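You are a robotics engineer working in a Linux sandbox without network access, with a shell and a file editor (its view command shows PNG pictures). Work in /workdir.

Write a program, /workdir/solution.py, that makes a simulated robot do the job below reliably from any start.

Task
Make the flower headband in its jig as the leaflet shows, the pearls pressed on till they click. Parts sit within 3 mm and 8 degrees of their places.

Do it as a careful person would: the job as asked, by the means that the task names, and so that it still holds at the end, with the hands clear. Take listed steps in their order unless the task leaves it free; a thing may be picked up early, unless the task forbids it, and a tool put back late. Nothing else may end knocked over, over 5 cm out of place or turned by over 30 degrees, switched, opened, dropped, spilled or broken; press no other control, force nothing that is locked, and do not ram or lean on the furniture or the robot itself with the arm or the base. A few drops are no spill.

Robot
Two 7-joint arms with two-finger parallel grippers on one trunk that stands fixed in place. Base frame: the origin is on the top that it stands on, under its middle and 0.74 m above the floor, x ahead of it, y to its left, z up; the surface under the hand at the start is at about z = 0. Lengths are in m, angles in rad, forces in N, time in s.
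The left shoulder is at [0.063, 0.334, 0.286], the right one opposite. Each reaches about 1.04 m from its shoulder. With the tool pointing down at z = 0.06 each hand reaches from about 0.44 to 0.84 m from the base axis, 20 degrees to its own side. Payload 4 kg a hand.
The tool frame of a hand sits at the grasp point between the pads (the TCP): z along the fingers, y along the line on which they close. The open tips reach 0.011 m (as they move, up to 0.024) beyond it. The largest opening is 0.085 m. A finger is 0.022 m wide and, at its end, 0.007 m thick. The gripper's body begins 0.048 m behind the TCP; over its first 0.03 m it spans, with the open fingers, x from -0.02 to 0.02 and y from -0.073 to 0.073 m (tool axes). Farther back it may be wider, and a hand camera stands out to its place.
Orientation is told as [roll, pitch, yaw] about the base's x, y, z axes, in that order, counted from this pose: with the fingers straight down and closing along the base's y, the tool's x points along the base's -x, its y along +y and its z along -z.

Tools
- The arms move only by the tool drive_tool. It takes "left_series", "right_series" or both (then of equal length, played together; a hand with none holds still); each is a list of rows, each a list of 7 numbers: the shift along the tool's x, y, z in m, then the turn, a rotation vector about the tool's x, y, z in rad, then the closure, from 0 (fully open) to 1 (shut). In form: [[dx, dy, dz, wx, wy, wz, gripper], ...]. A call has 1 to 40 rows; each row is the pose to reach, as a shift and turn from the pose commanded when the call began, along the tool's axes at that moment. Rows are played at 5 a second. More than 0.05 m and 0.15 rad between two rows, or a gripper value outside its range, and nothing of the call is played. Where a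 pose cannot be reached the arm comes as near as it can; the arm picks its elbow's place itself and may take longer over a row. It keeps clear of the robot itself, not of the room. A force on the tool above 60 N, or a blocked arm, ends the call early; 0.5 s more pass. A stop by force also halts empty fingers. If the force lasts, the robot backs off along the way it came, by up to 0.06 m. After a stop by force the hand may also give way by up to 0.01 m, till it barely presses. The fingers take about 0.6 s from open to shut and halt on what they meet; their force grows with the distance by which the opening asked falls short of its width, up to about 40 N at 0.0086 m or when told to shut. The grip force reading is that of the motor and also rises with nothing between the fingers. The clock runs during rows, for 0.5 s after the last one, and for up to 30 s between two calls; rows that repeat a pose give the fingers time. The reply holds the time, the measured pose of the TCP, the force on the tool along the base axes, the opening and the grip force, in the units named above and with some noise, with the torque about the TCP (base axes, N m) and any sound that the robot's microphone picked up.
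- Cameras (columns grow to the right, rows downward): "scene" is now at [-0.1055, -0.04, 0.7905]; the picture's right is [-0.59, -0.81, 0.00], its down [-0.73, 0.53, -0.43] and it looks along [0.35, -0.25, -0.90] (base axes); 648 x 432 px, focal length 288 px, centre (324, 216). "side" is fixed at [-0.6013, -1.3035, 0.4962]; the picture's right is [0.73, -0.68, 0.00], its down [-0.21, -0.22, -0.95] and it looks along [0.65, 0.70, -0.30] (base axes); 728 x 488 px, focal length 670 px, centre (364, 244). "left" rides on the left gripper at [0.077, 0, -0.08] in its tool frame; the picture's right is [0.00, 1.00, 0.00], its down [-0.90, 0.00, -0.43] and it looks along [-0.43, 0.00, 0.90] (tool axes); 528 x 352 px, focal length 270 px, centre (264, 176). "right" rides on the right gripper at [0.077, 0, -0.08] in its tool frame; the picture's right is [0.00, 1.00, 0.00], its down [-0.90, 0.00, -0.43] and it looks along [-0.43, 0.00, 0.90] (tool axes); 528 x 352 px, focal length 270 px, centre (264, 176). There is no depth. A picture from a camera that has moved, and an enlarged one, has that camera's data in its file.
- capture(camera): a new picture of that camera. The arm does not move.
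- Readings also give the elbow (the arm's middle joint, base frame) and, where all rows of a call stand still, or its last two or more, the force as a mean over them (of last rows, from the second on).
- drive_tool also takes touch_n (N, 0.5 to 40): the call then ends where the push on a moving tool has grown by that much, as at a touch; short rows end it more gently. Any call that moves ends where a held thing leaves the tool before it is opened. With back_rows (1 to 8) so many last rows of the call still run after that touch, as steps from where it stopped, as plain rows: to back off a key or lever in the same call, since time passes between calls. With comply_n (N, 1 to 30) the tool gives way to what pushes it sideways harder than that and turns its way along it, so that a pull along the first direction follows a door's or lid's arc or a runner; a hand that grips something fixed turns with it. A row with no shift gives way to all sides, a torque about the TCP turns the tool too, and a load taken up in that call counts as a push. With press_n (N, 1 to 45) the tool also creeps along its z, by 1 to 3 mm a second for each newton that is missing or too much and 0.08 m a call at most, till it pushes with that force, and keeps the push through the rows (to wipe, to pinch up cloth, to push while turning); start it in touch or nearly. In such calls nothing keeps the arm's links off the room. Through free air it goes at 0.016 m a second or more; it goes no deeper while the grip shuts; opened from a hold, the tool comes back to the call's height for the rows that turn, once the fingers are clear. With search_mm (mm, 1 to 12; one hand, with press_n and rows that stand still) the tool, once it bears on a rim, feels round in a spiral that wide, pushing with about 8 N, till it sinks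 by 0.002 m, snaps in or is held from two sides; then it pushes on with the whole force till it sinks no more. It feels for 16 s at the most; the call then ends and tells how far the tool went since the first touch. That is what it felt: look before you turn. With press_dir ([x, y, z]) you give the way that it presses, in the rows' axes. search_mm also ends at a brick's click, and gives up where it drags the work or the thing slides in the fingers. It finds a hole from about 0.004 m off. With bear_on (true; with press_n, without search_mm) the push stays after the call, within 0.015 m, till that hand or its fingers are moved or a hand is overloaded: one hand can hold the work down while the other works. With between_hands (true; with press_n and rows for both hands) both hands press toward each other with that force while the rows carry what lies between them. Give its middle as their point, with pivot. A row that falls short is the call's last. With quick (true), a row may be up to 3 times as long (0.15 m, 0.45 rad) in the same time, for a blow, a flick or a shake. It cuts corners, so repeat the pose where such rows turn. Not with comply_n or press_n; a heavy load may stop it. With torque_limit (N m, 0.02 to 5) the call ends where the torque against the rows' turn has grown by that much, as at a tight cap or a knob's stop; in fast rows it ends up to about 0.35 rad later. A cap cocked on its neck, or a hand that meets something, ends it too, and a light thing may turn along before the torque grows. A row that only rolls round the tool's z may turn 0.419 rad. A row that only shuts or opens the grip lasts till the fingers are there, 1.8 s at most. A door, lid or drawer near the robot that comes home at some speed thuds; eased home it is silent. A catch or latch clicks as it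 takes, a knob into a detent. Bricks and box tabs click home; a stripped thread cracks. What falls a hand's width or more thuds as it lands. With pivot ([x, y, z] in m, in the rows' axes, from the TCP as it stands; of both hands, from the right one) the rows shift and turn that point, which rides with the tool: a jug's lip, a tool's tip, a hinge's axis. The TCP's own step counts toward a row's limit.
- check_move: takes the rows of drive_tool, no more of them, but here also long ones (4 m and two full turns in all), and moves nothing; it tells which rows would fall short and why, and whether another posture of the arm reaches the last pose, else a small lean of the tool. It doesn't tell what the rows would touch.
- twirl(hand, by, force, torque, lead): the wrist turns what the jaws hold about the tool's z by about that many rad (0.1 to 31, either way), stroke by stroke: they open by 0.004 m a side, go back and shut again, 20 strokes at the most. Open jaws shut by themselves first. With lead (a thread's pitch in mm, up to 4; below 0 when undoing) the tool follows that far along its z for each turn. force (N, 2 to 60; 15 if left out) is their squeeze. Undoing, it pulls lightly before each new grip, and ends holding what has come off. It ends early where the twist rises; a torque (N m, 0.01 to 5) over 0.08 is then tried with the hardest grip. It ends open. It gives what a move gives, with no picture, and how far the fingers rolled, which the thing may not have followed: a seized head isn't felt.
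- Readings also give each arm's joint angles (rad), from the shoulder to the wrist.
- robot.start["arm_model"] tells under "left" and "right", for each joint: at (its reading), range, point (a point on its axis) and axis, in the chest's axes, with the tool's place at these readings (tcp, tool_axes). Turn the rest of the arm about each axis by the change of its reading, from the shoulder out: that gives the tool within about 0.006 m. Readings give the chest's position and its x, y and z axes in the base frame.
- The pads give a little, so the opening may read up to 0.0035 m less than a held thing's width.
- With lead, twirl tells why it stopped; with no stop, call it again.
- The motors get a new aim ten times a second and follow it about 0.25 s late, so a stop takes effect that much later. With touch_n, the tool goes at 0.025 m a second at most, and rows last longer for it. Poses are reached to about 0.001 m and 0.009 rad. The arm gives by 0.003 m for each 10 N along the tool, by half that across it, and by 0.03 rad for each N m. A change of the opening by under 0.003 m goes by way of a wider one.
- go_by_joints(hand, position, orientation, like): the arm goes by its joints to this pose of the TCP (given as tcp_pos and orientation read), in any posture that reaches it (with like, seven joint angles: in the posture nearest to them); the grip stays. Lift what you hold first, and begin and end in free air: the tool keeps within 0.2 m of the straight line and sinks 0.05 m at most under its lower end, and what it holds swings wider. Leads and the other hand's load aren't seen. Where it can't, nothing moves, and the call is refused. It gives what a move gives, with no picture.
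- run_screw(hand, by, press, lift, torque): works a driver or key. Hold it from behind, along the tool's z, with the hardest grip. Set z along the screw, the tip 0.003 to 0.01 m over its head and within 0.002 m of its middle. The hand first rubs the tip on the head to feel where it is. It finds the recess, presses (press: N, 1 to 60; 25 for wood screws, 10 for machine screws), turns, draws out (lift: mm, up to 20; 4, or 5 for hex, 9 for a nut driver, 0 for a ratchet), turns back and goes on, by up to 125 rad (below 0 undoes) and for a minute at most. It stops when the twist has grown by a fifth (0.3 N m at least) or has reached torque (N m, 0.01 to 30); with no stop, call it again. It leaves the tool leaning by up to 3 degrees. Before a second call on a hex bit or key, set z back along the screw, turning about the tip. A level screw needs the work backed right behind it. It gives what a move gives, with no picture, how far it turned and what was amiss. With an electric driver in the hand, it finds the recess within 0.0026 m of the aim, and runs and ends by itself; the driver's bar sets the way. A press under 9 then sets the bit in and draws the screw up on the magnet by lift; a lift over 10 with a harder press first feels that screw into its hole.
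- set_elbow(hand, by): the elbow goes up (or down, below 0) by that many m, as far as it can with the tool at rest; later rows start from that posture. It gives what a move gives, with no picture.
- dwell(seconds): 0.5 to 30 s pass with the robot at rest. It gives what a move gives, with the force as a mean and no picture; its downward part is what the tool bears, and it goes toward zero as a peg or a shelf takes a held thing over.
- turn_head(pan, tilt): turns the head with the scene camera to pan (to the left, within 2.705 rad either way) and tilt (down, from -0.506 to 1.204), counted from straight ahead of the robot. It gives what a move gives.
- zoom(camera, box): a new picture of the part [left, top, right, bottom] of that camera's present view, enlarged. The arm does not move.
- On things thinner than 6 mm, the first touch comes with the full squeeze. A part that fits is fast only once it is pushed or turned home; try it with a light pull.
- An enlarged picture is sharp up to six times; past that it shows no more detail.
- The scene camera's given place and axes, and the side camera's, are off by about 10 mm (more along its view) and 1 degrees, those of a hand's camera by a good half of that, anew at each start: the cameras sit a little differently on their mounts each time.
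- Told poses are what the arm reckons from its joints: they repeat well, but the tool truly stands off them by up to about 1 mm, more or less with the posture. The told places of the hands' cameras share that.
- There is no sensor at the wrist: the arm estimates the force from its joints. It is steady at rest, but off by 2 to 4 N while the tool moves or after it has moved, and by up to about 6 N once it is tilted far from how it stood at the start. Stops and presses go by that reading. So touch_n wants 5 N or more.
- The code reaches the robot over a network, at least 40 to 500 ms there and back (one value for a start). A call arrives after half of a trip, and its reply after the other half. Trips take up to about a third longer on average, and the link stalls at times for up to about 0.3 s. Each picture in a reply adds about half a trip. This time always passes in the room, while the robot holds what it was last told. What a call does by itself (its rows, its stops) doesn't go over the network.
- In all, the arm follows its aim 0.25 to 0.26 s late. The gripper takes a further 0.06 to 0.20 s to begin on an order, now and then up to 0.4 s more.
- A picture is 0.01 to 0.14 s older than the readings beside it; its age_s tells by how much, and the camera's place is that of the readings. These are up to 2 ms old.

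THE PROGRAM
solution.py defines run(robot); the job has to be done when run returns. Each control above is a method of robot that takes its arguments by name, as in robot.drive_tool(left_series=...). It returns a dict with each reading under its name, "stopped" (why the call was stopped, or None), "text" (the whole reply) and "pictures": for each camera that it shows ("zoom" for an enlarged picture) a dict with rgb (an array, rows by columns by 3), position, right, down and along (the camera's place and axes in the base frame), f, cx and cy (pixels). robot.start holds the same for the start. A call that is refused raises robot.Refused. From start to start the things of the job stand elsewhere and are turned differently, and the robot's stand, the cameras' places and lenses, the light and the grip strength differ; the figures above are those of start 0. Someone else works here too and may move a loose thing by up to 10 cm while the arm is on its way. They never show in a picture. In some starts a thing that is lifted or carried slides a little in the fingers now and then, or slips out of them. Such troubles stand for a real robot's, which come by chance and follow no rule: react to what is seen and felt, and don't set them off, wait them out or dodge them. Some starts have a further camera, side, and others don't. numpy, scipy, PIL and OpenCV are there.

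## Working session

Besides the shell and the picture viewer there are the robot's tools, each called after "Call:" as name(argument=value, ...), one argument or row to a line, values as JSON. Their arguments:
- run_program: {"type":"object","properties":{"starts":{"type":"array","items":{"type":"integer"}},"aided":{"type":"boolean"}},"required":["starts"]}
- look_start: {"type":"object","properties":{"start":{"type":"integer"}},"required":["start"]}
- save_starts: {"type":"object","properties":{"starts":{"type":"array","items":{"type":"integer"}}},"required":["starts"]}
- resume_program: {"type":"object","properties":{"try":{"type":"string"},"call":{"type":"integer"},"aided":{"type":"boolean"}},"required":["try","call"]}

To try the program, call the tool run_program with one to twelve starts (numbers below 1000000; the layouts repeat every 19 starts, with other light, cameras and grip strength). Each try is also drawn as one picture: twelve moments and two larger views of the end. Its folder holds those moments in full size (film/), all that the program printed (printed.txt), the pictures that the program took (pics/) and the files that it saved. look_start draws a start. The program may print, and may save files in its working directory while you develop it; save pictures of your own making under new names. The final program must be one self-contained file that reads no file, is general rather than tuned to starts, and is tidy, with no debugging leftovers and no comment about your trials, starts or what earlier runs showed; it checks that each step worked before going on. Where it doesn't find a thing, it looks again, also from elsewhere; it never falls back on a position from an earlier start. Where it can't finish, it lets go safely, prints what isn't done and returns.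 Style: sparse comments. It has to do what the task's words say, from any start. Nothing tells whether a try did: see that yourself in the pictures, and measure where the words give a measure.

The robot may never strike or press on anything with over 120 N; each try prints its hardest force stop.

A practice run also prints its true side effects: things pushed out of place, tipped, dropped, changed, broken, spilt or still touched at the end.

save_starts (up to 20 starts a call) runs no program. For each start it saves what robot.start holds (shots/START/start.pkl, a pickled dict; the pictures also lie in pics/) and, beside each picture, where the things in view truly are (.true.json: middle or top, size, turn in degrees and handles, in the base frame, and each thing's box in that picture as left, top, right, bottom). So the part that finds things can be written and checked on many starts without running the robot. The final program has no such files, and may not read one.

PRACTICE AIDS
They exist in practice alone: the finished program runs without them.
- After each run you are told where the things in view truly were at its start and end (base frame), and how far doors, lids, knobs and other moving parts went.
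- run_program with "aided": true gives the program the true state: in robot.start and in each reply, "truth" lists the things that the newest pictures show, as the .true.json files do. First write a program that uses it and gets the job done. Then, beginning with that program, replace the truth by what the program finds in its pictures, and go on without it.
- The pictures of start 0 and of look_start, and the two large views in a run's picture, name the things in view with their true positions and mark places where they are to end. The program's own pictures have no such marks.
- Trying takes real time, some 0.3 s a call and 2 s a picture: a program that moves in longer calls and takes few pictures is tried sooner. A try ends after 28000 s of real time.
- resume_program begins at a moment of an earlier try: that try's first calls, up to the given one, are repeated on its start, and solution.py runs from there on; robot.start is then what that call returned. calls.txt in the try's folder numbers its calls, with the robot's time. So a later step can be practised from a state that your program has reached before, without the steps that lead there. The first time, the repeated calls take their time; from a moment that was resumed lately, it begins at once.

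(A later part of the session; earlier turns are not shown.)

```bash
cd /workdir; mkdir -p dev; python3 -c "
import pickle, json, numpy as np, cv2
ims=[];ims2=[];ims3=[];ims4=[]
for i in range(19):
    s=pickle.load(open(f'shots/{i}/start.pkl','rb'))
    t=json.load(open(f'shots/{i}/pics/000_scene.true.json'))
    print(i, s['left_tcp_pos'], s['left_orientation'], s['right_tcp_pos'], s['right_orientation'], s['head pan, tilt'], s['chest position'], list(s['pictures']))
    for th in t['things']:
        if any(k in th['name'] for k in ['headband','ring','pearl']): print('    ',th['name'],th['centre'],th['size'],th['yaw'])
    im=s['pictures']['scene']['rgb'].copy(); cv2.putText(im,str(i),(5,30),0,1,(255,0,0),2); ims.append(im)
ims.append(ims[0]*0)
for k in range(0,20,6):
    g=(ims[k:k+6]+[ims[-1]]*6)[:6]
    cv2.imwrite(f'dev/scenes{k}.png',np.vstack([np.hstack(g[:3]),np.hstack(g[3:])])[:,:,::-1])
"
```

```text
0 [0.3725, -0.054, 0.2621] [0.0, 0.0, 0.002] [0.0615, -0.6768, 0.3383] [0.0, 0.0, -0.001] [-0.634, 1.127] [0.0, 0.0, 0.2858] ['scene', 'right', 'left', 'side']
     headband [0.228, -0.189, 0.019] [0.136, 0.139, 0.038] 165.0
     leaf ring [0.179, -0.692, 0.023] [0.056, 0.053, 0.006] -118.0
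     large petal ring [0.086, -0.72, 0.023] [0.046, 0.044, 0.006] -118.0
     small petal ring [0.211, -0.632, 0.023] [0.031, 0.029, 0.006] -118.0
     medium petal ring [0.149, -0.6, 0.023] [0.04, 0.038, 0.006] -118.0
     small petal ring [0.148, -0.752, 0.023] [0.028, 0.026, 0.006] -118.0
     medium petal ring [0.27, -0.663, 0.023] [0.04, 0.038, 0.006] -118.0
     small petal ring [0.118, -0.66, 0.023] [0.028, 0.026, 0.006] -118.0
     snap pearl [0.404, -0.217, 0.027] [0.016, 0.016, 0.014] 88.0
     snap pearl [0.403, -0.267, 0.027] [0.016, 0.016, 0.014] 88.0
     snap pearl [0.401, -0.317, 0.027] [0.016, 0.016, 0.014] 88.0
1 [0.5436, 0.0078, 0.3069] [0.0, -0.002, 0.0] [0.4891, -0.4057, 0.3439] [0.0, -0.002, 0.002] [-0.093, 1.124] [0.0, -0.0001, 0.2858] ['scene', 'right', 'left', 'side']
     headband [0.192, 0.153, 0.019] [0.136, 0.139, 0.038] 77.0
     leaf ring [0.284, -0.327, 0.023] [0.056, 0.053, 0.006] -97.0
     large petal ring [0.207, -0.386, 0.023] [0.046, 0.044, 0.006] -97.0
     small petal ring [0.293, -0.26, 0.023] [0.031, 0.029, 0.006] -97.0
     medium petal ring [0.225, -0.251, 0.023] [0.04, 0.038, 0.006] -97.0
     small petal ring [0.276, -0.395, 0.023] [0.028, 0.026, 0.006] -97.0
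     medium petal ring [0.359, -0.268, 0.023] [0.04, 0.038, 0.006] -97.0
     small petal ring [0.216, -0.319, 0.023] [0.028, 0.026, 0.006] -97.0
     snap pearl [0.381, 0.151, 0.027] [0.016, 0.016, 0.014] 100.0
     snap pearl [0.39, 0.101, 0.027] [0.016, 0.016, 0.014] 100.0
     snap pearl [0.399, 0.052, 0.027] [0.016, 0.016, 0.014] 100.0
     pearl board [0.39, 0.101, 0.012] [0.15, 0.045, 0.024] -80.0
2 [0.5437, -0.0036, 0.299] [-0.002, -0.003, -0.002] [0.0649, -0.8019, 0.2536] [0.0, 0.0, 0.0] [-0.597, 1.038] [0.0001, 0.0, 0.2858] ['scene', 'right', 'left', 'side']
     headband [0.204, -0.163, 0.019] [0.136, 0.139, 0.038] -158.0
     leaf ring [0.193, -0.685, 0.023] [0.056, 0.053, 0.006] -120.0
     large petal ring [0.099, -0.71, 0.023] [0.046, 0.044, 0.006] -120.0
     small petal ring [0.227, -0.627, 0.023] [0.031, 0.029, 0.006] -120.0
     medium petal ring [0.167, -0.592, 0.023] [0.04, 0.038, 0.006] -120.0
     small petal ring [0.158, -0.744, 0.023] [0.028, 0.026, 0.006] -120.0
     medium petal ring [0.285, -0.66, 0.023] [0.04, 0.038, 0.006] -120.0
     small petal ring [0.133, -0.651, 0.023] [0.028, 0.026, 0.006] -120.0
     snap pearl [0.497, -0.204, 0.027] [0.016, 0.016, 0.014] 62.0
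     snap pearl [0.473, -0.248, 0.027] [0.016, 0.016, 0.014] 62.0
     snap pearl [0.45, -0.292, 0.027] [0.016, 0.016, 0.014] 62.0
3 [0.4447, 0.1167, 0.3356] [0.0, 0.0, 0.002] [0.5358, -0.4319, 0.2542] [0.0, 0.0, 0.0] [-0.281, 1.141] [0.0, -0.0001, 0.2859] ['scene', 'right', 'left', 'side']
     headband [0.206, 0.189, 0.019] [0.136, 0.139, 0.038] -152.0
     leaf ring [0.312, -0.352, 0.023] [0.056, 0.053, 0.006] -119.0
     large petal ring [0.219, -0.378, 0.023] [0.046, 0.044, 0.006] -119.0
     small petal ring [0.345, -0.293, 0.023] [0.031, 0.029, 0.006] -119.0
     medium petal ring [0.285, -0.259, 0.023] [0.04, 0.038, 0.006] -119.0
     small petal ring [0.279, -0.412, 0.023] [0.028, 0.026, 0.006] -119.0
     medium petal ring [0.404, -0.325, 0.023] [0.04, 0.038, 0.006] -119.0
     small petal ring [0.252, -0.319, 0.023] [0.028, 0.026, 0.006] -119.0
     snap pearl [0.41, 0.208, 0.027] [0.016, 0.016, 0.014] 91.0
     snap pearl [0.411, 0.158, 0.027] [0.016, 0.016, 0.014] 91.0
     snap pearl [0.412, 0.108, 0.027] [0.016, 0.016, 0.014] 91.0
     pearl board [0.411, 0.158, 0.012] [0.15, 0.045, 0.024] -89.0
4 [0.5035, 0.2035, 0.2701] [0.0, 0.0, 0.0] [0.421, -0.1858, 0.3242] [0.002, -0.003, 0.0] [0.098, 1.063] [0.0001, -0.0001, 0.2858] ['scene', 'right', 'left', 'side']
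     headband [0.196, 0.304, 0.019] [0.136, 0.139, 0.038] -1.0
     leaf ring [0.312, -0.243, 0.023] [0.056, 0.053, 0.006] -107.0
     large petal ring [0.226, -0.287, 0.023] [0.046, 0.044, 0.006] -107.0
     small petal ring [0.332, -0.178, 0.023] [0.031, 0.029, 0.006] -107.0
     medium petal ring [0.266, -0.157, 0.023] [0.04, 0.038, 0.006] -107.0
     small petal ring [0.292, -0.308, 0.023] [0.028, 0.026, 0.006] -107.0
     medium petal ring [0.396, -0.198, 0.023] [0.04, 0.038, 0.006] -107.0
     small petal ring [0.246, -0.222, 0.023] [0.028, 0.026, 0.006] -107.0
     snap pearl [0.373, 0.237, 0.027] [0.016, 0.016, 0.014] 104.0
     snap pearl [0.386, 0.189, 0.027] [0.016, 0.016, 0.014] 104.0
     snap pearl [0.398, 0.14, 0.027] [0.016, 0.016, 0.014] 104.0
     pearl board [0.386, 0.189, 0.012] [0.15, 0.045, 0.024] -76.0
5 [0.5401, 0.4993, 0.2506] [0.0, 0.0, 0.0] [0.3762, -0.0141, 0.326] [0.0, 0.0, 0.0] [0.358, 1.056] [0.0001, 0.0, 0.2857] ['scene', 'right', 'left', 'side']
     headband [0.235, 0.299, 0.019] [0.136, 0.139, 0.038] -4.0
     leaf ring [0.159, -0.142, 0.023] [0.056, 0.053, 0.006] -87.0
     large petal ring [0.093, -0.213, 0.023] [0.046, 0.044, 0.006] -87.0
     small petal ring [0.156, -0.074, 0.023] [0.031, 0.029, 0.006] -87.0
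     medium petal ring [0.087, -0.077, 0.023] [0.04, 0.038, 0.006] -87.0
     small petal ring [0.162, -0.21, 0.023] [0.028, 0.026, 0.006] -87.0
     medium petal ring [0.223, -0.071, 0.023] [0.04, 0.038, 0.006] -87.0
     small petal ring [0.09, -0.145, 0.023] [0.028, 0.026, 0.006] -87.0
     snap pearl [0.36, 0.332, 0.027] [0.016, 0.016, 0.014] 90.0
     snap pearl [0.36, 0.282, 0.027] [0.016, 0.016, 0.014] 90.0
     snap pearl [0.36, 0.232, 0.027] [0.016, 0.016, 0.014] 90.0
     pearl board [0.36, 0.282, 0.012] [0.15, 0.045, 0.024] -90.0
6 [0.3735, -0.0455, 0.3428] [0.0, 0.0, 0.0] [0.4876, -0.5246, 0.2476] [0.0, 0.0, 0.002] [-0.644, 1.133] [0.0, 0.0001, 0.2859] ['scene', 'right', 'left', 'side']
     headband [0.031, -0.169, 0.019] [0.136, 0.139, 0.038] -139.0
     leaf ring [0.388, -0.39, 0.023] [0.056, 0.053, 0.006] -40.0
     large petal ring [0.396, -0.486, 0.023] [0.046, 0.044, 0.006] -40.0
     small petal ring [0.336, -0.346, 0.023] [0.031, 0.029, 0.006] -40.0
     medium petal ring [0.292, -0.399, 0.023] [0.04, 0.038, 0.006] -40.0
     small petal ring [0.44, -0.433, 0.023] [0.028, 0.026, 0.006] -40.0
     medium petal ring [0.379, -0.295, 0.023] [0.04, 0.038, 0.006] -40.0
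     small petal ring [0.344, -0.443, 0.023] [0.028, 0.026, 0.006] -40.0
     snap pearl [0.053, 0.149, 0.027] [0.016, 0.016, 0.014] 148.0
     snap pearl [0.096, 0.123, 0.027] [0.016, 0.016, 0.014] 148.0
     snap pearl [0.138, 0.096, 0.027] [0.016, 0.016, 0.014] 148.0
7 [0.4915, 0.2314, 0.2537] [0.0, 0.0, 0.0] [0.4414, -0.1285, 0.2722] [-0.002, 0.0, 0.0] [-0.239, 1.201] [-0.0, -0.0002, 0.2858] ['scene', 'right', 'left', 'side']
     headband [0.214, 0.283, 0.019] [0.136, 0.139, 0.038] 155.0
     leaf ring [0.278, -0.249, 0.023] [0.056, 0.053, 0.006] -82.0
     large petal ring [0.219, -0.326, 0.023] [0.046, 0.044, 0.006] -82.0
     small petal ring [0.269, -0.181, 0.023] [0.031, 0.029, 0.006] -82.0
     medium petal ring [0.2, -0.191, 0.023] [0.04, 0.038, 0.006] -82.0
     small petal ring [0.287, -0.316, 0.023] [0.028, 0.026, 0.006] -82.0
     medium petal ring [0.335, -0.172, 0.023] [0.04, 0.038, 0.006] -82.0
     small petal ring [0.209, -0.258, 0.023] [0.028, 0.026, 0.006] -82.0
     snap pearl [0.384, 0.349, 0.027] [0.016, 0.016, 0.014] 99.0
     snap pearl [0.391, 0.3, 0.027] [0.016, 0.016, 0.014] 99.0
     snap pearl [0.399, 0.25, 0.027] [0.016, 0.016, 0.014] 99.0
     pearl board [0.391, 0.3, 0.012] [0.15, 0.045, 0.024] -81.0
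8 [0.5343, -0.0976, 0.2495] [0.0, 0.0, 0.0] [0.0625, -0.6768, 0.3479] [0.0, 0.0, 0.002] [-0.63, 1.058] [-0.0002, 0.0002, 0.2858] ['scene', 'right', 'left', 'side']
     headband [0.19, -0.104, 0.019] [0.136, 0.139, 0.038] 43.0
     leaf ring [0.239, -0.635, 0.023] [0.056, 0.053, 0.006] -115.0
     large petal ring [0.148, -0.668, 0.023] [0.046, 0.044, 0.006] -115.0
     small petal ring [0.267, -0.573, 0.023] [0.031, 0.029, 0.006] -115.0
     medium petal ring [0.204, -0.545, 0.023] [0.04, 0.038, 0.006] -115.0
     small petal ring [0.21, -0.697, 0.023] [0.028, 0.026, 0.006] -115.0
     medium petal ring [0.328, -0.601, 0.023] [0.04, 0.038, 0.006] -115.0
     small petal ring [0.176, -0.606, 0.023] [0.028, 0.026, 0.006] -115.0
     snap pearl [0.432, -0.094, 0.027] [0.016, 0.016, 0.014] 96.0
     snap pearl [0.437, -0.144, 0.027] [0.016, 0.016, 0.014] 96.0
     snap pearl [0.442, -0.194, 0.027] [0.016, 0.016, 0.014] 96.0
     pearl board [0.437, -0.144, 0.012] [0.15, 0.045, 0.024] -84.0
9 [0.5424, 0.0222, 0.3271] [0.0, 0.0, 0.0] [0.4387, -0.4535, 0.2974] [0.0, 0.0, 0.002] [-0.333, 1.201] [-0.0, -0.0001, 0.2858] ['scene', 'right', 'left', 'side']
     headband [0.133, 0.145, 0.019] [0.136, 0.139, 0.038] -18.0
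     leaf ring [0.299, -0.363, 0.023] [0.056, 0.053, 0.006] -95.0
     large petal ring [0.224, -0.424, 0.023] [0.046, 0.044, 0.006] -95.0
     small petal ring [0.305, -0.295, 0.023] [0.031, 0.029, 0.006] -95.0
     medium petal ring [0.236, -0.289, 0.023] [0.04, 0.038, 0.006] -95.0
     small petal ring [0.293, -0.431, 0.023] [0.028, 0.026, 0.006] -95.0
     medium petal ring [0.372, -0.301, 0.023] [0.04, 0.038, 0.006] -95.0
     small petal ring [0.23, -0.357, 0.023] [0.028, 0.026, 0.006] -95.0
     snap pearl [0.372, 0.198, 0.027] [0.016, 0.016, 0.014] 91.0
     snap pearl [0.373, 0.148, 0.027] [0.016, 0.016, 0.014] 91.0
     snap pearl [0.373, 0.098, 0.027] [0.016, 0.016, 0.014] 91.0
     pearl board [0.373, 0.148, 0.012] [0.15, 0.045, 0.024] -89.0
10 [0.5423, -0.0329, 0.3182] [0.0, 0.0, 0.002] [0.4595, -0.4918, 0.2504] [0.002, 0.0, 0.0] [-0.185, 1.201] [0.0, -0.0, 0.2858] ['scene', 'right', 'left', 'side']
     headband [0.173, 0.173, 0.019] [0.136, 0.139, 0.038] -176.0
     leaf ring [0.315, -0.465, 0.023] [0.056, 0.053, 0.006] -122.0
     large petal ring [0.221, -0.486, 0.023] [0.046, 0.044, 0.006] -122.0
     small petal ring [0.351, -0.407, 0.023] [0.031, 0.029, 0.006] -122.0
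     medium petal ring [0.292, -0.371, 0.023] [0.04, 0.038, 0.006] -122.0
     small petal ring [0.279, -0.523, 0.023] [0.028, 0.026, 0.006] -122.0
     medium petal ring [0.408, -0.442, 0.023] [0.04, 0.038, 0.006] -122.0
     small petal ring [0.256, -0.429, 0.023] [0.028, 0.026, 0.006] -122.0
     snap pearl [0.394, 0.011, 0.027] [0.016, 0.016, 0.014] 101.0
     snap pearl [0.403, -0.038, 0.027] [0.016, 0.016, 0.014] 101.0
     snap pearl [0.413, -0.087, 0.027] [0.016, 0.016, 0.014] 101.0
     pearl board [0.403, -0.038, 0.012] [0.15, 0.045, 0.024] -79.0
11 [0.4824, 0.5354, 0.2617] [0.0, 0.0, -0.004] [0.3747, 0.0319, 0.2473] [0.0, 0.0, 0.002] [0.216, 1.143] [-0.0, -0.0001, 0.2858] ['scene', 'right', 'left', 'side']
     headband [0.249, 0.43, 0.019] [0.136, 0.139, 0.038] -56.0
     leaf ring [0.196, -0.134, 0.023] [0.056, 0.053, 0.006] -72.0
     large petal ring [0.152, -0.22, 0.023] [0.046, 0.044, 0.006] -72.0
     small petal ring [0.175, -0.069, 0.023] [0.031, 0.029, 0.006] -72.0
     medium petal ring [0.11, -0.091, 0.023] [0.04, 0.038, 0.006] -72.0
     small petal ring [0.218, -0.198, 0.023] [0.028, 0.026, 0.006] -72.0
     medium petal ring [0.239, -0.048, 0.023] [0.04, 0.038, 0.006] -72.0
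     small petal ring [0.131, -0.155, 0.023] [0.028, 0.026, 0.006] -72.0
     snap pearl [0.395, 0.447, 0.027] [0.016, 0.016, 0.014] 98.0
     snap pearl [0.402, 0.397, 0.027] [0.016, 0.016, 0.014] 98.0
     snap pearl [0.409, 0.348, 0.027] [0.016, 0.016, 0.014] 98.0
     pearl board [0.402, 0.397, 0.012] [0.15, 0.045, 0.024] -82.0
12 [0.5399, -0.0636, 0.295] [0.0, 0.0, 0.0] [0.0684, -0.6799, 0.3075] [0.0, 0.0, 0.0] [-0.579, 1.105] [0.0001, 0.0002, 0.2859] ['scene', 'right', 'left', 'side']
     headband [0.108, -0.176, 0.019] [0.136, 0.139, 0.038] -26.0
     leaf ring [0.279, -0.637, 0.023] [0.056, 0.053, 0.006] -69.0
     large petal ring [0.238, -0.725, 0.023] [0.046, 0.044, 0.006] -69.0
     small petal ring [0.255, -0.573, 0.023] [0.031, 0.029, 0.006] -69.0
     medium petal ring [0.191, -0.598, 0.023] [0.04, 0.038, 0.006] -69.0
     small petal ring [0.303, -0.701, 0.023] [0.028, 0.026, 0.006] -69.0
     medium petal ring [0.318, -0.55, 0.023] [0.04, 0.038, 0.006] -69.0
     small petal ring [0.214, -0.661, 0.023] [0.028, 0.026, 0.006] -69.0
     snap pearl [0.355, -0.073, 0.027] [0.016, 0.016, 0.014] 86.0
     snap pearl [0.352, -0.123, 0.027] [0.016, 0.016, 0.014] 86.0
     snap pearl [0.348, -0.173, 0.027] [0.016, 0.016, 0.014] 86.0
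     pearl board [0.352, -0.123, 0.012] [0.15, 0.045, 0.024] -94.0
13 [0.5013, 0.4558, 0.2793] [0.0, 0.0, 0.002] [0.3759, -0.0138, 0.3488] [0.0, 0.0, 0.0] [0.244, 1.201] [-0.0, 0.0001, 0.2857] ['scene', 'right', 'left', 'side']
     headband [0.288, 0.393, 0.019] [0.136, 0.139, 0.038] -78.0
     leaf ring [0.217, -0.148, 0.023] [0.056, 0.053, 0.006] -77.0
     large petal ring [0.165, -0.229, 0.023] [0.046, 0.044, 0.006] -77.0
     small petal ring [0.202, -0.082, 0.023] [0.031, 0.029, 0.006] -77.0
     medium petal ring [0.135, -0.097, 0.023] [0.04, 0.038, 0.006] -77.0
     small petal ring [0.232, -0.214, 0.023] [0.028, 0.026, 0.006] -77.0
     medium petal ring [0.267, -0.067, 0.023] [0.04, 0.038, 0.006] -77.0
     small petal ring [0.15, -0.163, 0.023] [0.028, 0.026, 0.006] -77.0
     snap pearl [0.425, 0.405, 0.027] [0.016, 0.016, 0.014] 107.0
     snap pearl [0.439, 0.357, 0.027] [0.016, 0.016, 0.014] 107.0
     snap pearl [0.454, 0.309, 0.027] [0.016, 0.016, 0.014] 107.0
     pearl board [0.439, 0.357, 0.012] [0.15, 0.045, 0.024] -73.0
14 [0.5431, -0.0123, 0.3142] [0.0, 0.0, 0.0] [0.1673, -0.6621, 0.3379] [0.002, 0.005, 0.007] [-0.684, 1.201] [0.0001, 0.0, 0.2858] ['scene', 'right', 'left', 'side']
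     headband [0.181, -0.009, 0.019] [0.136, 0.139, 0.038] 119.0
     leaf ring [0.255, -0.511, 0.023] [0.056, 0.053, 0.006] -95.0
     large petal ring [0.181, -0.573, 0.023] [0.046, 0.044, 0.006] -95.0
     small petal ring [0.261, -0.444, 0.023] [0.031, 0.029, 0.006] -95.0
     medium petal ring [0.192, -0.438, 0.023] [0.04, 0.038, 0.006] -95.0
     small petal ring [0.25, -0.579, 0.023] [0.028, 0.026, 0.006] -95.0
     medium petal ring [0.328, -0.449, 0.023] [0.04, 0.038, 0.006] -95.0
     small petal ring [0.187, -0.506, 0.023] [0.028, 0.026, 0.006] -95.0
     snap pearl [0.443, -0.03, 0.027] [0.016, 0.016, 0.014] 82.0
     snap pearl [0.436, -0.079, 0.027] [0.016, 0.016, 0.014] 82.0
     snap pearl [0.429, -0.129, 0.027] [0.016, 0.016, 0.014] 82.0
     pearl board [0.436, -0.079, 0.012] [0.15, 0.045, 0.024] -98.0
15 [0.5394, -0.0633, 0.3049] [0.0, 0.0, 0.0] [0.0621, -0.6771, 0.3156] [0.0, 0.002, 0.002] [-0.674, 1.087] [-0.0001, -0.0001, 0.2857] ['scene', 'right', 'left', 'side']
     headband [0.197, -0.148, 0.019] [0.136, 0.139, 0.038] 146.0
     leaf ring [0.219, -0.656, 0.023] [0.056, 0.053, 0.006] -80.0
     large petal ring [0.163, -0.735, 0.023] [0.046, 0.044, 0.006] -80.0
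     small petal ring [0.207, -0.589, 0.023] [0.031, 0.029, 0.006] -80.0
     medium petal ring [0.139, -0.601, 0.023] [0.04, 0.038, 0.006] -80.0
     small petal ring [0.23, -0.723, 0.023] [0.028, 0.026, 0.006] -80.0
     medium petal ring [0.273, -0.578, 0.023] [0.04, 0.038, 0.006] -80.0
     small petal ring [0.151, -0.668, 0.023] [0.028, 0.026, 0.006] -80.0
     snap pearl [0.385, -0.092, 0.027] [0.016, 0.016, 0.014] 80.0
     snap pearl [0.376, -0.141, 0.027] [0.016, 0.016, 0.014] 80.0
     snap pearl [0.367, -0.191, 0.027] [0.016, 0.016, 0.014] 80.0
     pearl board [0.376, -0.141, 0.012] [0.15, 0.045, 0.024] -100.0
16 [0.3736, -0.0471, 0.2597] [0.0, 0.0, 0.0] [0.2077, -0.7819, 0.2581] [-0.002, 0.0, 0.0] [-0.559, 1.124] [-0.0001, -0.0001, 0.2859] ['scene', 'right', 'left', 'side']
     headband [0.134, -0.161, 0.019] [0.136, 0.139, 0.038] -55.0
     leaf ring [0.327, -0.658, 0.023] [0.056, 0.053, 0.006] -90.0
     large petal ring [0.258, -0.726, 0.023] [0.046, 0.044, 0.006] -90.0
     small petal ring [0.326, -0.59, 0.023] [0.031, 0.029, 0.006] -90.0
     medium petal ring [0.257, -0.59, 0.023] [0.04, 0.038, 0.006] -90.0
     small petal ring [0.327, -0.726, 0.023] [0.028, 0.026, 0.006] -90.0
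     medium petal ring [0.393, -0.589, 0.023] [0.04, 0.038, 0.006] -90.0
     small petal ring [0.258, -0.658, 0.023] [0.028, 0.026, 0.006] -90.0
     snap pearl [0.462, -0.112, 0.027] [0.016, 0.016, 0.014] 66.0
     snap pearl [0.441, -0.158, 0.027] [0.016, 0.016, 0.014] 66.0
     snap pearl [0.42, -0.203, 0.027] [0.016, 0.016, 0.014] 66.0
     pearl board [0.441, -0.158, 0.012] [0.15, 0.045, 0.024] -114.0
17 [0.5418, 0.0436, 0.3164] [0.0, 0.0, 0.001] [0.5105, -0.3644, 0.3219] [0.0, -0.002, 0.0] [-0.264, 1.201] [-0.0001, 0.0, 0.2859] ['scene', 'right', 'left', 'side']
     headband [0.146, 0.176, 0.019] [0.136, 0.139, 0.038] 71.0
     leaf ring [0.29, -0.369, 0.023] [0.056, 0.053, 0.006] -102.0
     large petal ring [0.209, -0.422, 0.023] [0.046, 0.044, 0.006] -102.0
     small petal ring [0.304, -0.302, 0.023] [0.031, 0.029, 0.006] -102.0
     medium petal ring [0.236, -0.289, 0.023] [0.04, 0.038, 0.006] -102.0
     small petal ring [0.277, -0.436, 0.023] [0.028, 0.026, 0.006] -102.0
     medium petal ring [0.37, -0.316, 0.023] [0.04, 0.038, 0.006] -102.0
     small petal ring [0.223, -0.355, 0.023] [0.028, 0.026, 0.006] -102.0
     snap pearl [0.403, 0.194, 0.027] [0.016, 0.016, 0.014] 97.0
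     snap pearl [0.409, 0.144, 0.027] [0.016, 0.016, 0.014] 97.0
     snap pearl [0.415, 0.095, 0.027] [0.016, 0.016, 0.014] 97.0
     pearl board [0.409, 0.144, 0.012] [0.15, 0.045, 0.024] -83.0
18 [0.4495, 0.0948, 0.2513] [0.0, 0.0, 0.0] [0.4897, -0.4603, 0.302] [-0.002, -0.002, 0.0] [-0.028, 1.162] [0.0, -0.0, 0.2858] ['scene', 'right', 'left', 'side']
     headband [0.16, 0.142, 0.019] [0.136, 0.139, 0.038] -125.0
     leaf ring [0.279, -0.323, 0.023] [0.056, 0.053, 0.006] -114.0
     large petal ring [0.189, -0.357, 0.023] [0.046, 0.044, 0.006] -114.0
     small petal ring [0.307, -0.261, 0.023] [0.031, 0.029, 0.006] -114.0
     medium petal ring [0.243, -0.233, 0.023] [0.04, 0.038, 0.006] -114.0
     small petal ring [0.252, -0.385, 0.023] [0.028, 0.026, 0.006] -114.0
     medium petal ring [0.368, -0.288, 0.023] [0.04, 0.038, 0.006] -114.0
     small petal ring [0.216, -0.295, 0.023] [0.028, 0.026, 0.006] -114.0
     snap pearl [0.401, 0.169, 0.027] [0.016, 0.016, 0.014] 83.0
     snap pearl [0.395, 0.119, 0.027] [0.016, 0.016, 0.014] 83.0
     snap pearl [0.389, 0.069, 0.027] [0.016, 0.016, 0.014] 83.0
     pearl board [0.395, 0.119, 0.012] [0.15, 0.045, 0.024] -97.0
```

View /workdir/dev/scenes0.png

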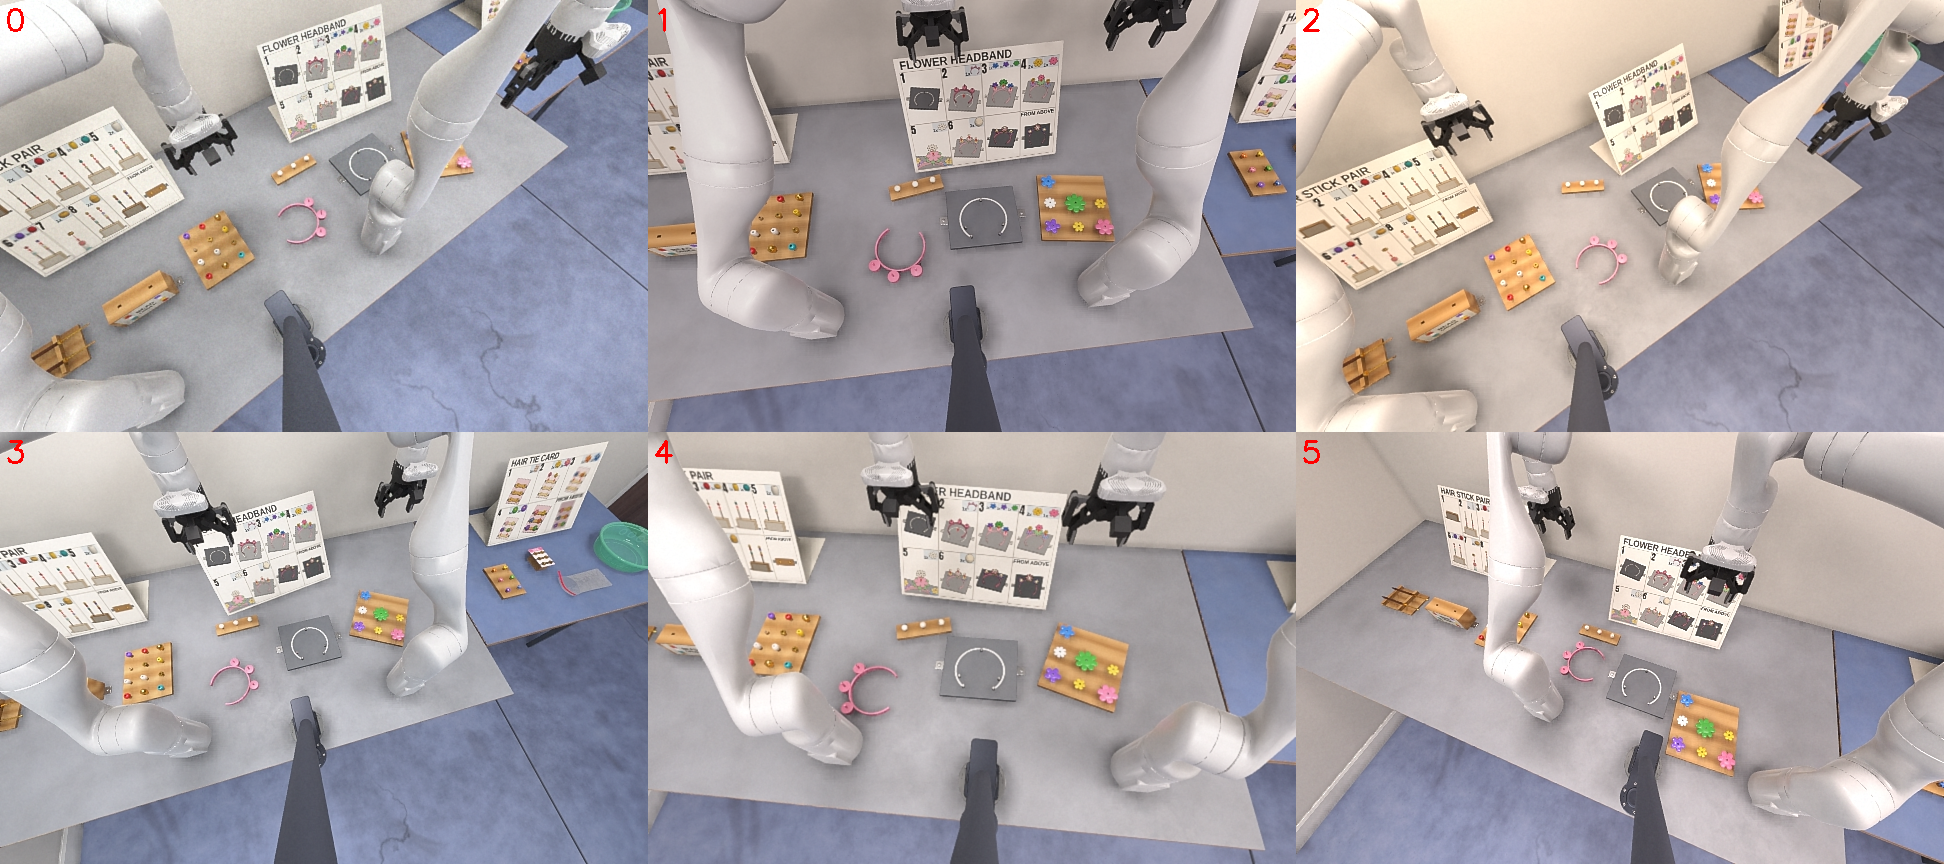

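View /workdir/dev/scenes6.png

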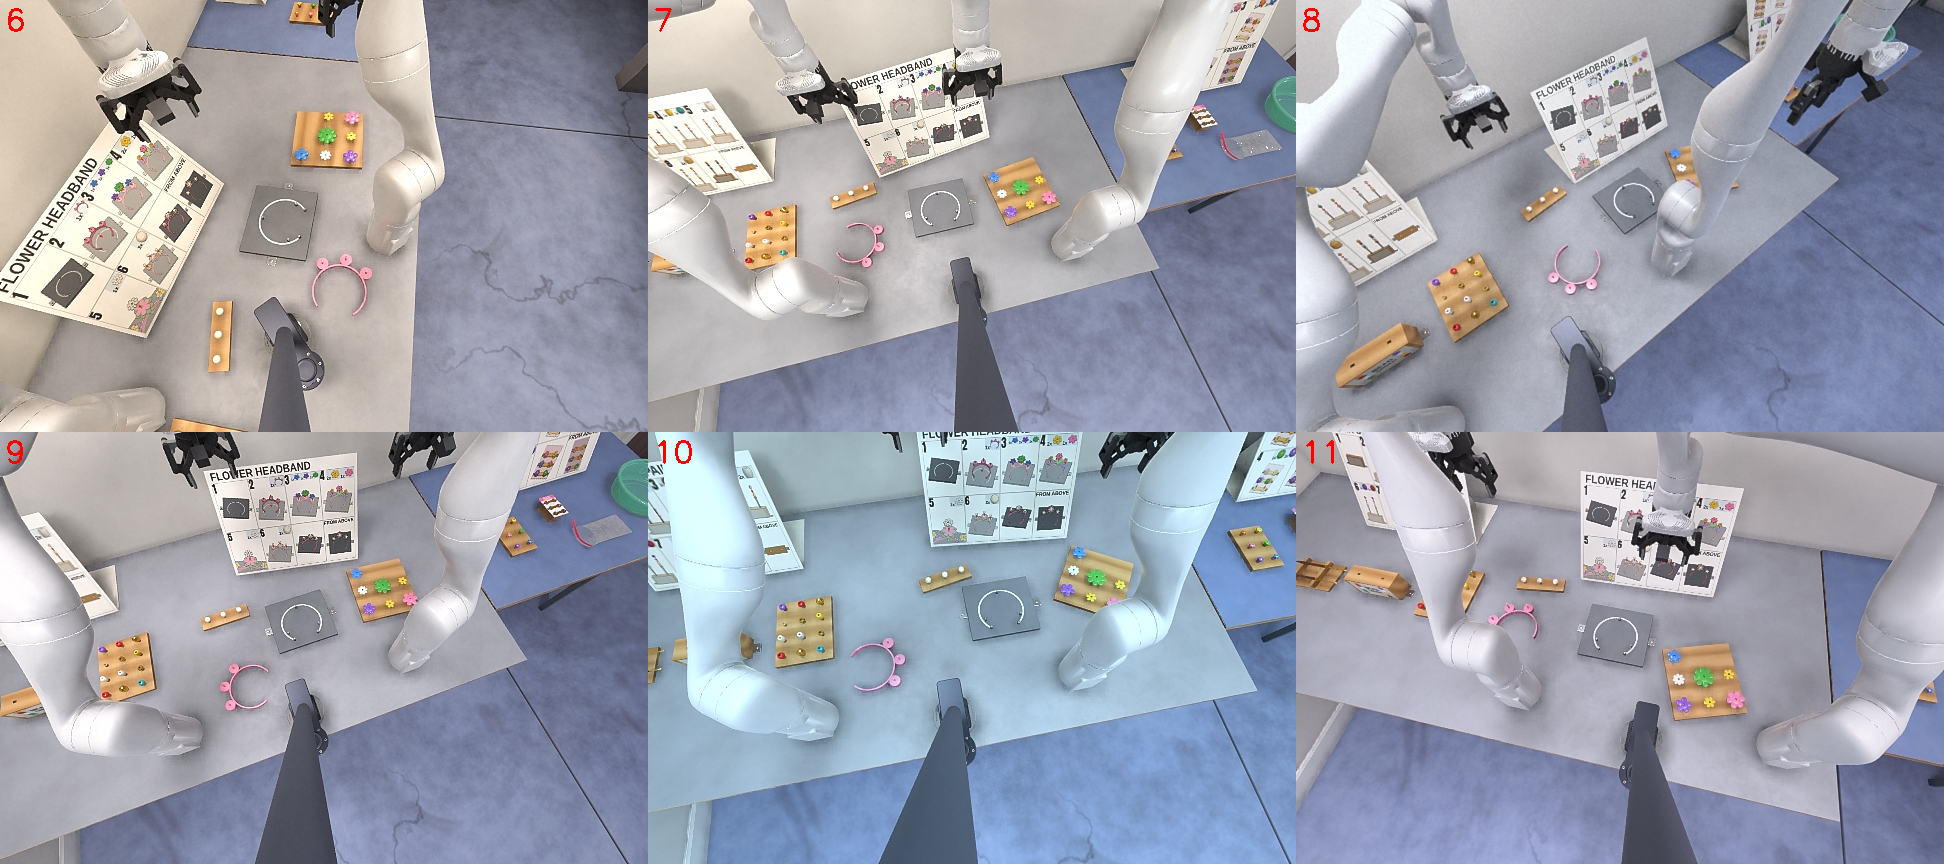

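View /workdir/dev/scenes12.png

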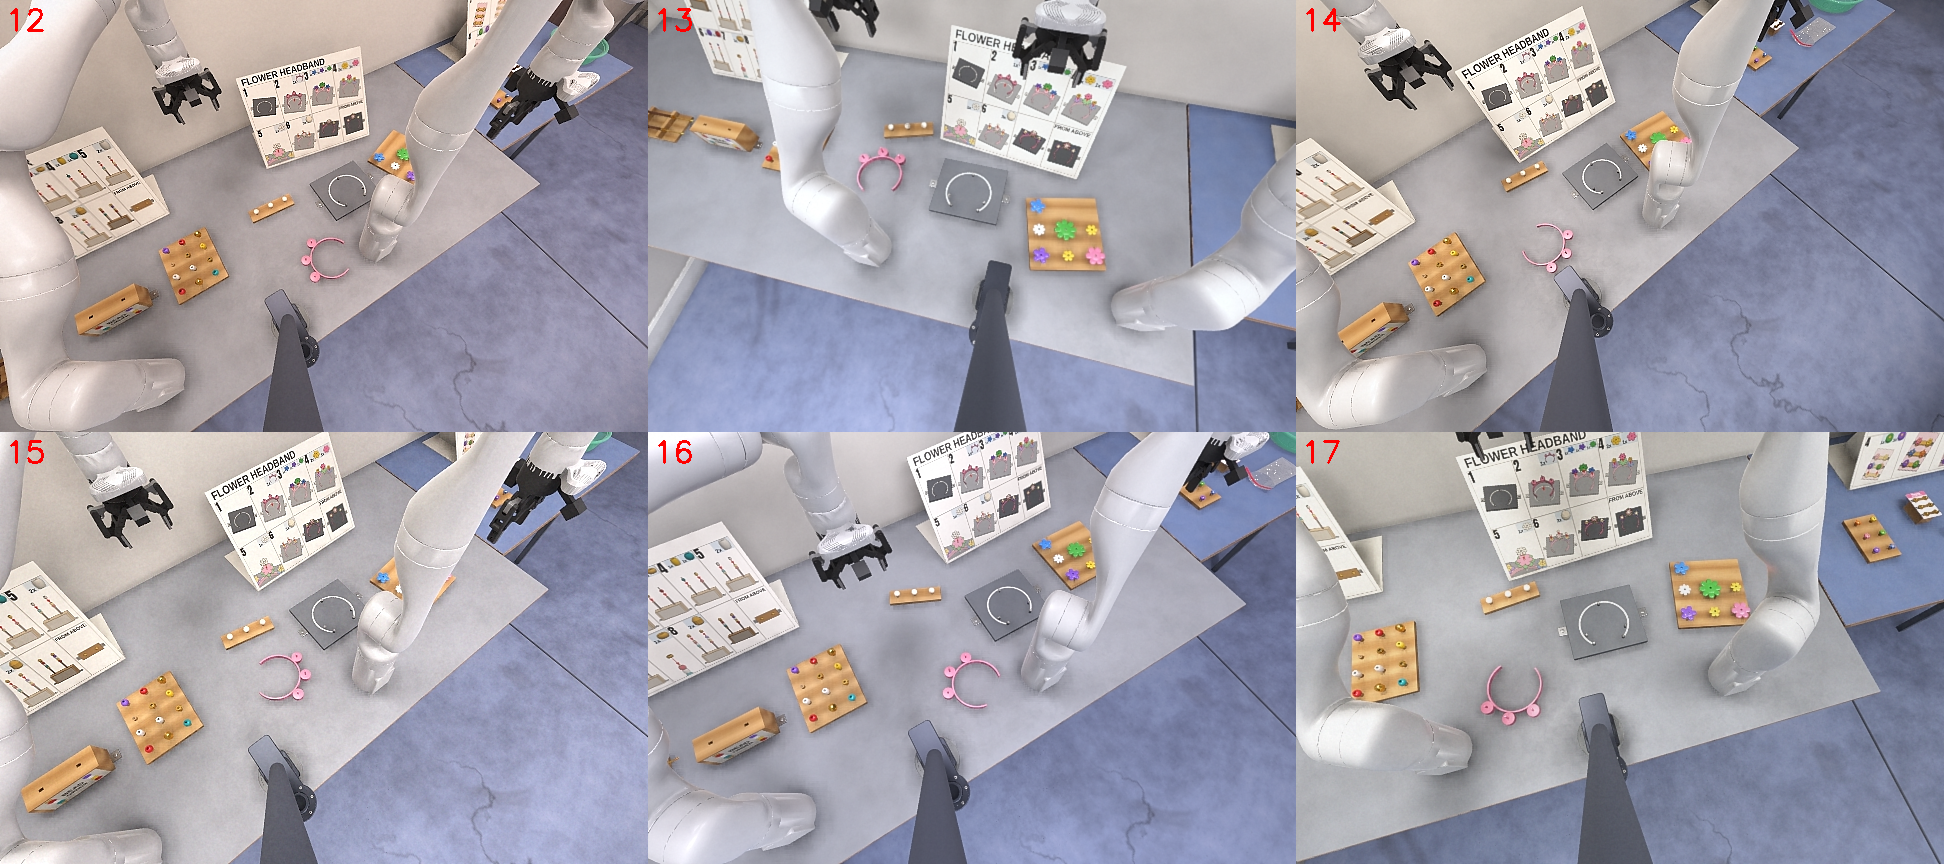

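```bash
cd /workdir; cat > solution.py <<'EOF'
import os, sys, time
import numpy as np
def run(robot):
    print(os.getcwd(), os.listdir('.'), sys.version, __file__ if '__file__' in globals() else None)
    print([a for a in dir(robot) if not a.startswith('_')])
    print(robot.start.get('truth'))
    r = robot.zoom(camera='scene', box=[240,40,420,175])
    print(r['text'], {k:v for k,v in r['pictures']['zoom'].items() if k!='rgb'}, r['pictures']['zoom']['rgb'].shape)
    robot.zoom(camera='scene', box=[245,55,335,115])
    robot.zoom(camera='scene', box=[325,55,415,115])
    robot.zoom(camera='scene', box=[245,110,335,170])
    robot.zoom(camera='scene', box=[325,110,415,170])
    robot.zoom(camera='scene', box=[280,180,390,255])
    robot.zoom(camera='scene', box=[200,215,305,290])
    robot.zoom(camera='scene', box=[375,170,485,245])
EOF
```

```text
(no output)
```

Call:
run_program(
  starts=[1],
  aided=true,
)

```text
start 1: the program ran to its end; ended at 3 s after 8 calls; force stops 0; side effects: none; picture: runs/002_start1/film.png
truly, at the start (base frame, m): headband middle [0.192, 0.153, 0.019], turned 77.0 degrees; leaf ring middle [0.284, -0.327, 0.023], turned -97.0 degrees; large petal ring middle [0.207, -0.386, 0.023], turned -97.0 degrees; small petal ring middle [0.293, -0.26, 0.023], turned -97.0 degrees; medium petal ring middle [0.225, -0.251, 0.023], turned -97.0 degrees; small petal ring middle [0.276, -0.395, 0.023], turned -97.0 degrees; medium petal ring middle [0.359, -0.268, 0.023], turned -97.0 degrees; small petal ring middle [0.216, -0.319, 0.023], turned -97.0 degrees; snap pearl middle [0.381, 0.151, 0.027], turned 100.0 degrees; snap pearl middle [0.39, 0.101, 0.027], turned 100.0 degrees; snap pearl middle [0.399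, 0.052, 0.027], turned 100.0 degrees; leaflet middle [0.549, -0.103, 0.133], turned -87.0 degrees; pearl board middle [0.39, 0.101, 0.012], turned -80.0 degrees; petal board middle [0.281, -0.327, 0.013], turned -97.0 degrees
truly, at the end (base frame, m): headband middle [0.192, 0.153, 0.019], turned 77.0 degrees; leaf ring middle [0.284, -0.327, 0.023], turned -97.0 degrees; large petal ring middle [0.207, -0.386, 0.023], turned -97.0 degrees; small petal ring middle [0.293, -0.26, 0.023], turned -97.0 degrees; medium petal ring middle [0.225, -0.251, 0.023], turned -97.0 degrees; small petal ring middle [0.276, -0.395, 0.023], turned -97.0 degrees; medium petal ring middle [0.359, -0.268, 0.023], turned -97.0 degrees; small petal ring middle [0.216, -0.319, 0.023], turned -97.0 degrees; snap pearl middle [0.381, 0.151, 0.027], turned 100.0 degrees; snap pearl middle [0.39, 0.101, 0.027], turned 100.0 degrees; snap pearl middle [0.399, 0.052, 0.027], turned 100.0 degrees; leaflet middle [0.549, -0.103, 0.133], turned -87.0 degrees; pearl board middle [0.39, 0.101, 0.012], turned -80.0 degrees; petal board middle [0.281, -0.327, 0.013], turned -97.0 degrees
/workdir/runs/002_start1 ['.link', 'solution.py', 'printed.txt', 'pics'] 3.13.15 (main, Aug  5 2026, 12:25:43) [GCC 15.3.0] solution.py
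['Refused', 'start']
[{'name': 'headband', 'centre': [0.192, 0.153, 0.019], 'size': [0.136, 0.139, 0.038], 'yaw': 77.0, 'tilt': 0, 'foot_top_z': [0.0, 0.038]}, {'name': 'leaf ring', 'centre': [0.284, -0.327, 0.023], 'size': [0.056, 0.053, 0.006], 'yaw': -97.0, 'tilt': 0, 'foot_top_z': [0.02, 0.026]}, {'name': 'large petal ring', 'centre': [0.207, -0.386, 0.023], 'size': [0.046, 0.044, 0.006], 'yaw': -97.0, 'tilt': 0, 'foot_top_z': [0.02, 0.026]}, {'name': 'small petal ring', 'centre': [0.293, -0.26, 0.023], 'size': [0.031, 0.029, 0.006], 'yaw': -97.0, 'tilt': 0, 'foot_top_z': [0.02, 0.026]}, {'name': 'medium petal ring', 'centre': [0.225, -0.251, 0.023], 'size': [0.04, 0.038, 0.006], 'yaw': -97.0, 'tilt': 0, 'foot_top_z': [0.02, 0.026]}, {'name': 'small petal ring', 'centre': [0.276, -0.395, 0.023], 'size': [0.028, 0.026, 0.006], 'yaw': -97.0, 'tilt': 0, 'foot_top_z': [0.02, 0.026]}, {'name': 'medium petal ring', 'centre': [0.359, -0.268, 0.023], 'size': [0.04, 0.038, 0.006], 'yaw': -97.0, 'tilt': 0, 'foot_top_z': [0.02, 0.026]}, {'name': 'small petal ring', 'centre': [0.216, -0.319, 0.023], 'size': [0.028, 0.026, 0.006], 'yaw': -97.0, 'tilt': 0, 'foot_top_z': [0.02, 0.026]}, {'name': 'snap pearl', 'centre': [0.381, 0.151, 0.027], 'size': [0.016, 0.016, 0.014], 'yaw': 100.0, 'tilt': 0, 'foot_top_z': [0.02, 0.034]}, {'name': 'snap pearl', 'centre': [0.39, 0.101, 0.027], 'size': [0.016, 0.016, 0.014], 'yaw': 100.0, 'tilt': 0, 'foot_top_z': [0.02, 0.034]}, {'name': 'snap pearl', 'centre': [0.399, 0.052, 0.027], 'size': [0.016, 0.016, 0.014], 'yaw': 100.0, 'tilt': 0, 'foot_top_z': [0.02, 0.034]}, {'name': 'leaflet', 'centre': [0.549, -0.103, 0.133], 'size': [0.42, 0.193, 0.265], 'yaw': -87.0, 'tilt': 0, 'foot_top_z': [0.0, 0.265]}, {'name': 'pearl board', 'centre': [0.39, 0.101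, 0.012], 'size': [0.15, 0.045, 0.024], 'yaw': -80.0, 'tilt': 0, 'foot_top_z': [0.0, 0.024]}, {'name': 'petal board', 'centre': [0.281, -0.327, 0.013], 'size': [0.19, 0.2, 0.025], 'yaw': -97.0, 'tilt': 0, 'foot_top_z': [0.0, 0.025]}]
3.20 times; it has an f, cx and cy of its own {'position': array([-0.0924, -0.0062,  0.7908]), 'right': array([-0.0917, -0.9958,  0.    ]), 'down': array([-0.8983,  0.0827, -0.4315]), 'along': array([ 0.4297, -0.0395, -0.9021]), 'f': 1023.8, 'cx': 304.8, 'cy': 563.2, 'age_s': 0.034} (432, 648, 3)
```

```bash
cd /workdir; ls runs/002_start1 runs/002_start1/pics; cat runs/002_start1/calls.txt; python3 -c "
import cv2,numpy as np,glob
f=sorted(glob.glob('runs/002_start1/pics/*zoom*.png'))
print(f)
g=[cv2.resize(cv2.imread(x),(648,432)) for x in f]
cv2.imwrite('dev/a.png',np.vstack([np.hstack(g[1:3]),np.hstack(g[3:5])]))
cv2.imwrite('dev/b.png',np.vstack([np.hstack([g[0],g[5]]),np.hstack(g[6:8])]))
"
```

```text
runs/002_start1:
calls.txt
film
film.png
pics
printed.txt
solution.py

runs/002_start1/pics:
000_left.json
000_left.png
000_right.json
000_right.png
000_scene.json
000_scene.png
000_side.json
000_side.png
001_zoom.json
001_zoom.png
002_zoom.json
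002_zoom.png
003_zoom.json
003_zoom.png
004_zoom.json
004_zoom.png
005_zoom.json
005_zoom.png
006_zoom.json
006_zoom.png
007_zoom.json
007_zoom.png
008_zoom.json
008_zoom.png
1 0.2 s zoom
2 0.5 s zoom
3 0.8 s zoom
4 1.1 s zoom
5 1.4 s zoom
6 1.7 s zoom
7 2.0 s zoom
8 2.3 s zoom
['runs/002_start1/pics/001_zoom.png', 'runs/002_start1/pics/002_zoom.png', 'runs/002_start1/pics/003_zoom.png', 'runs/002_start1/pics/004_zoom.png', 'runs/002_start1/pics/005_zoom.png', 'runs/002_start1/pics/006_zoom.png', 'runs/002_start1/pics/007_zoom.png', 'runs/002_start1/pics/008_zoom.png']
```

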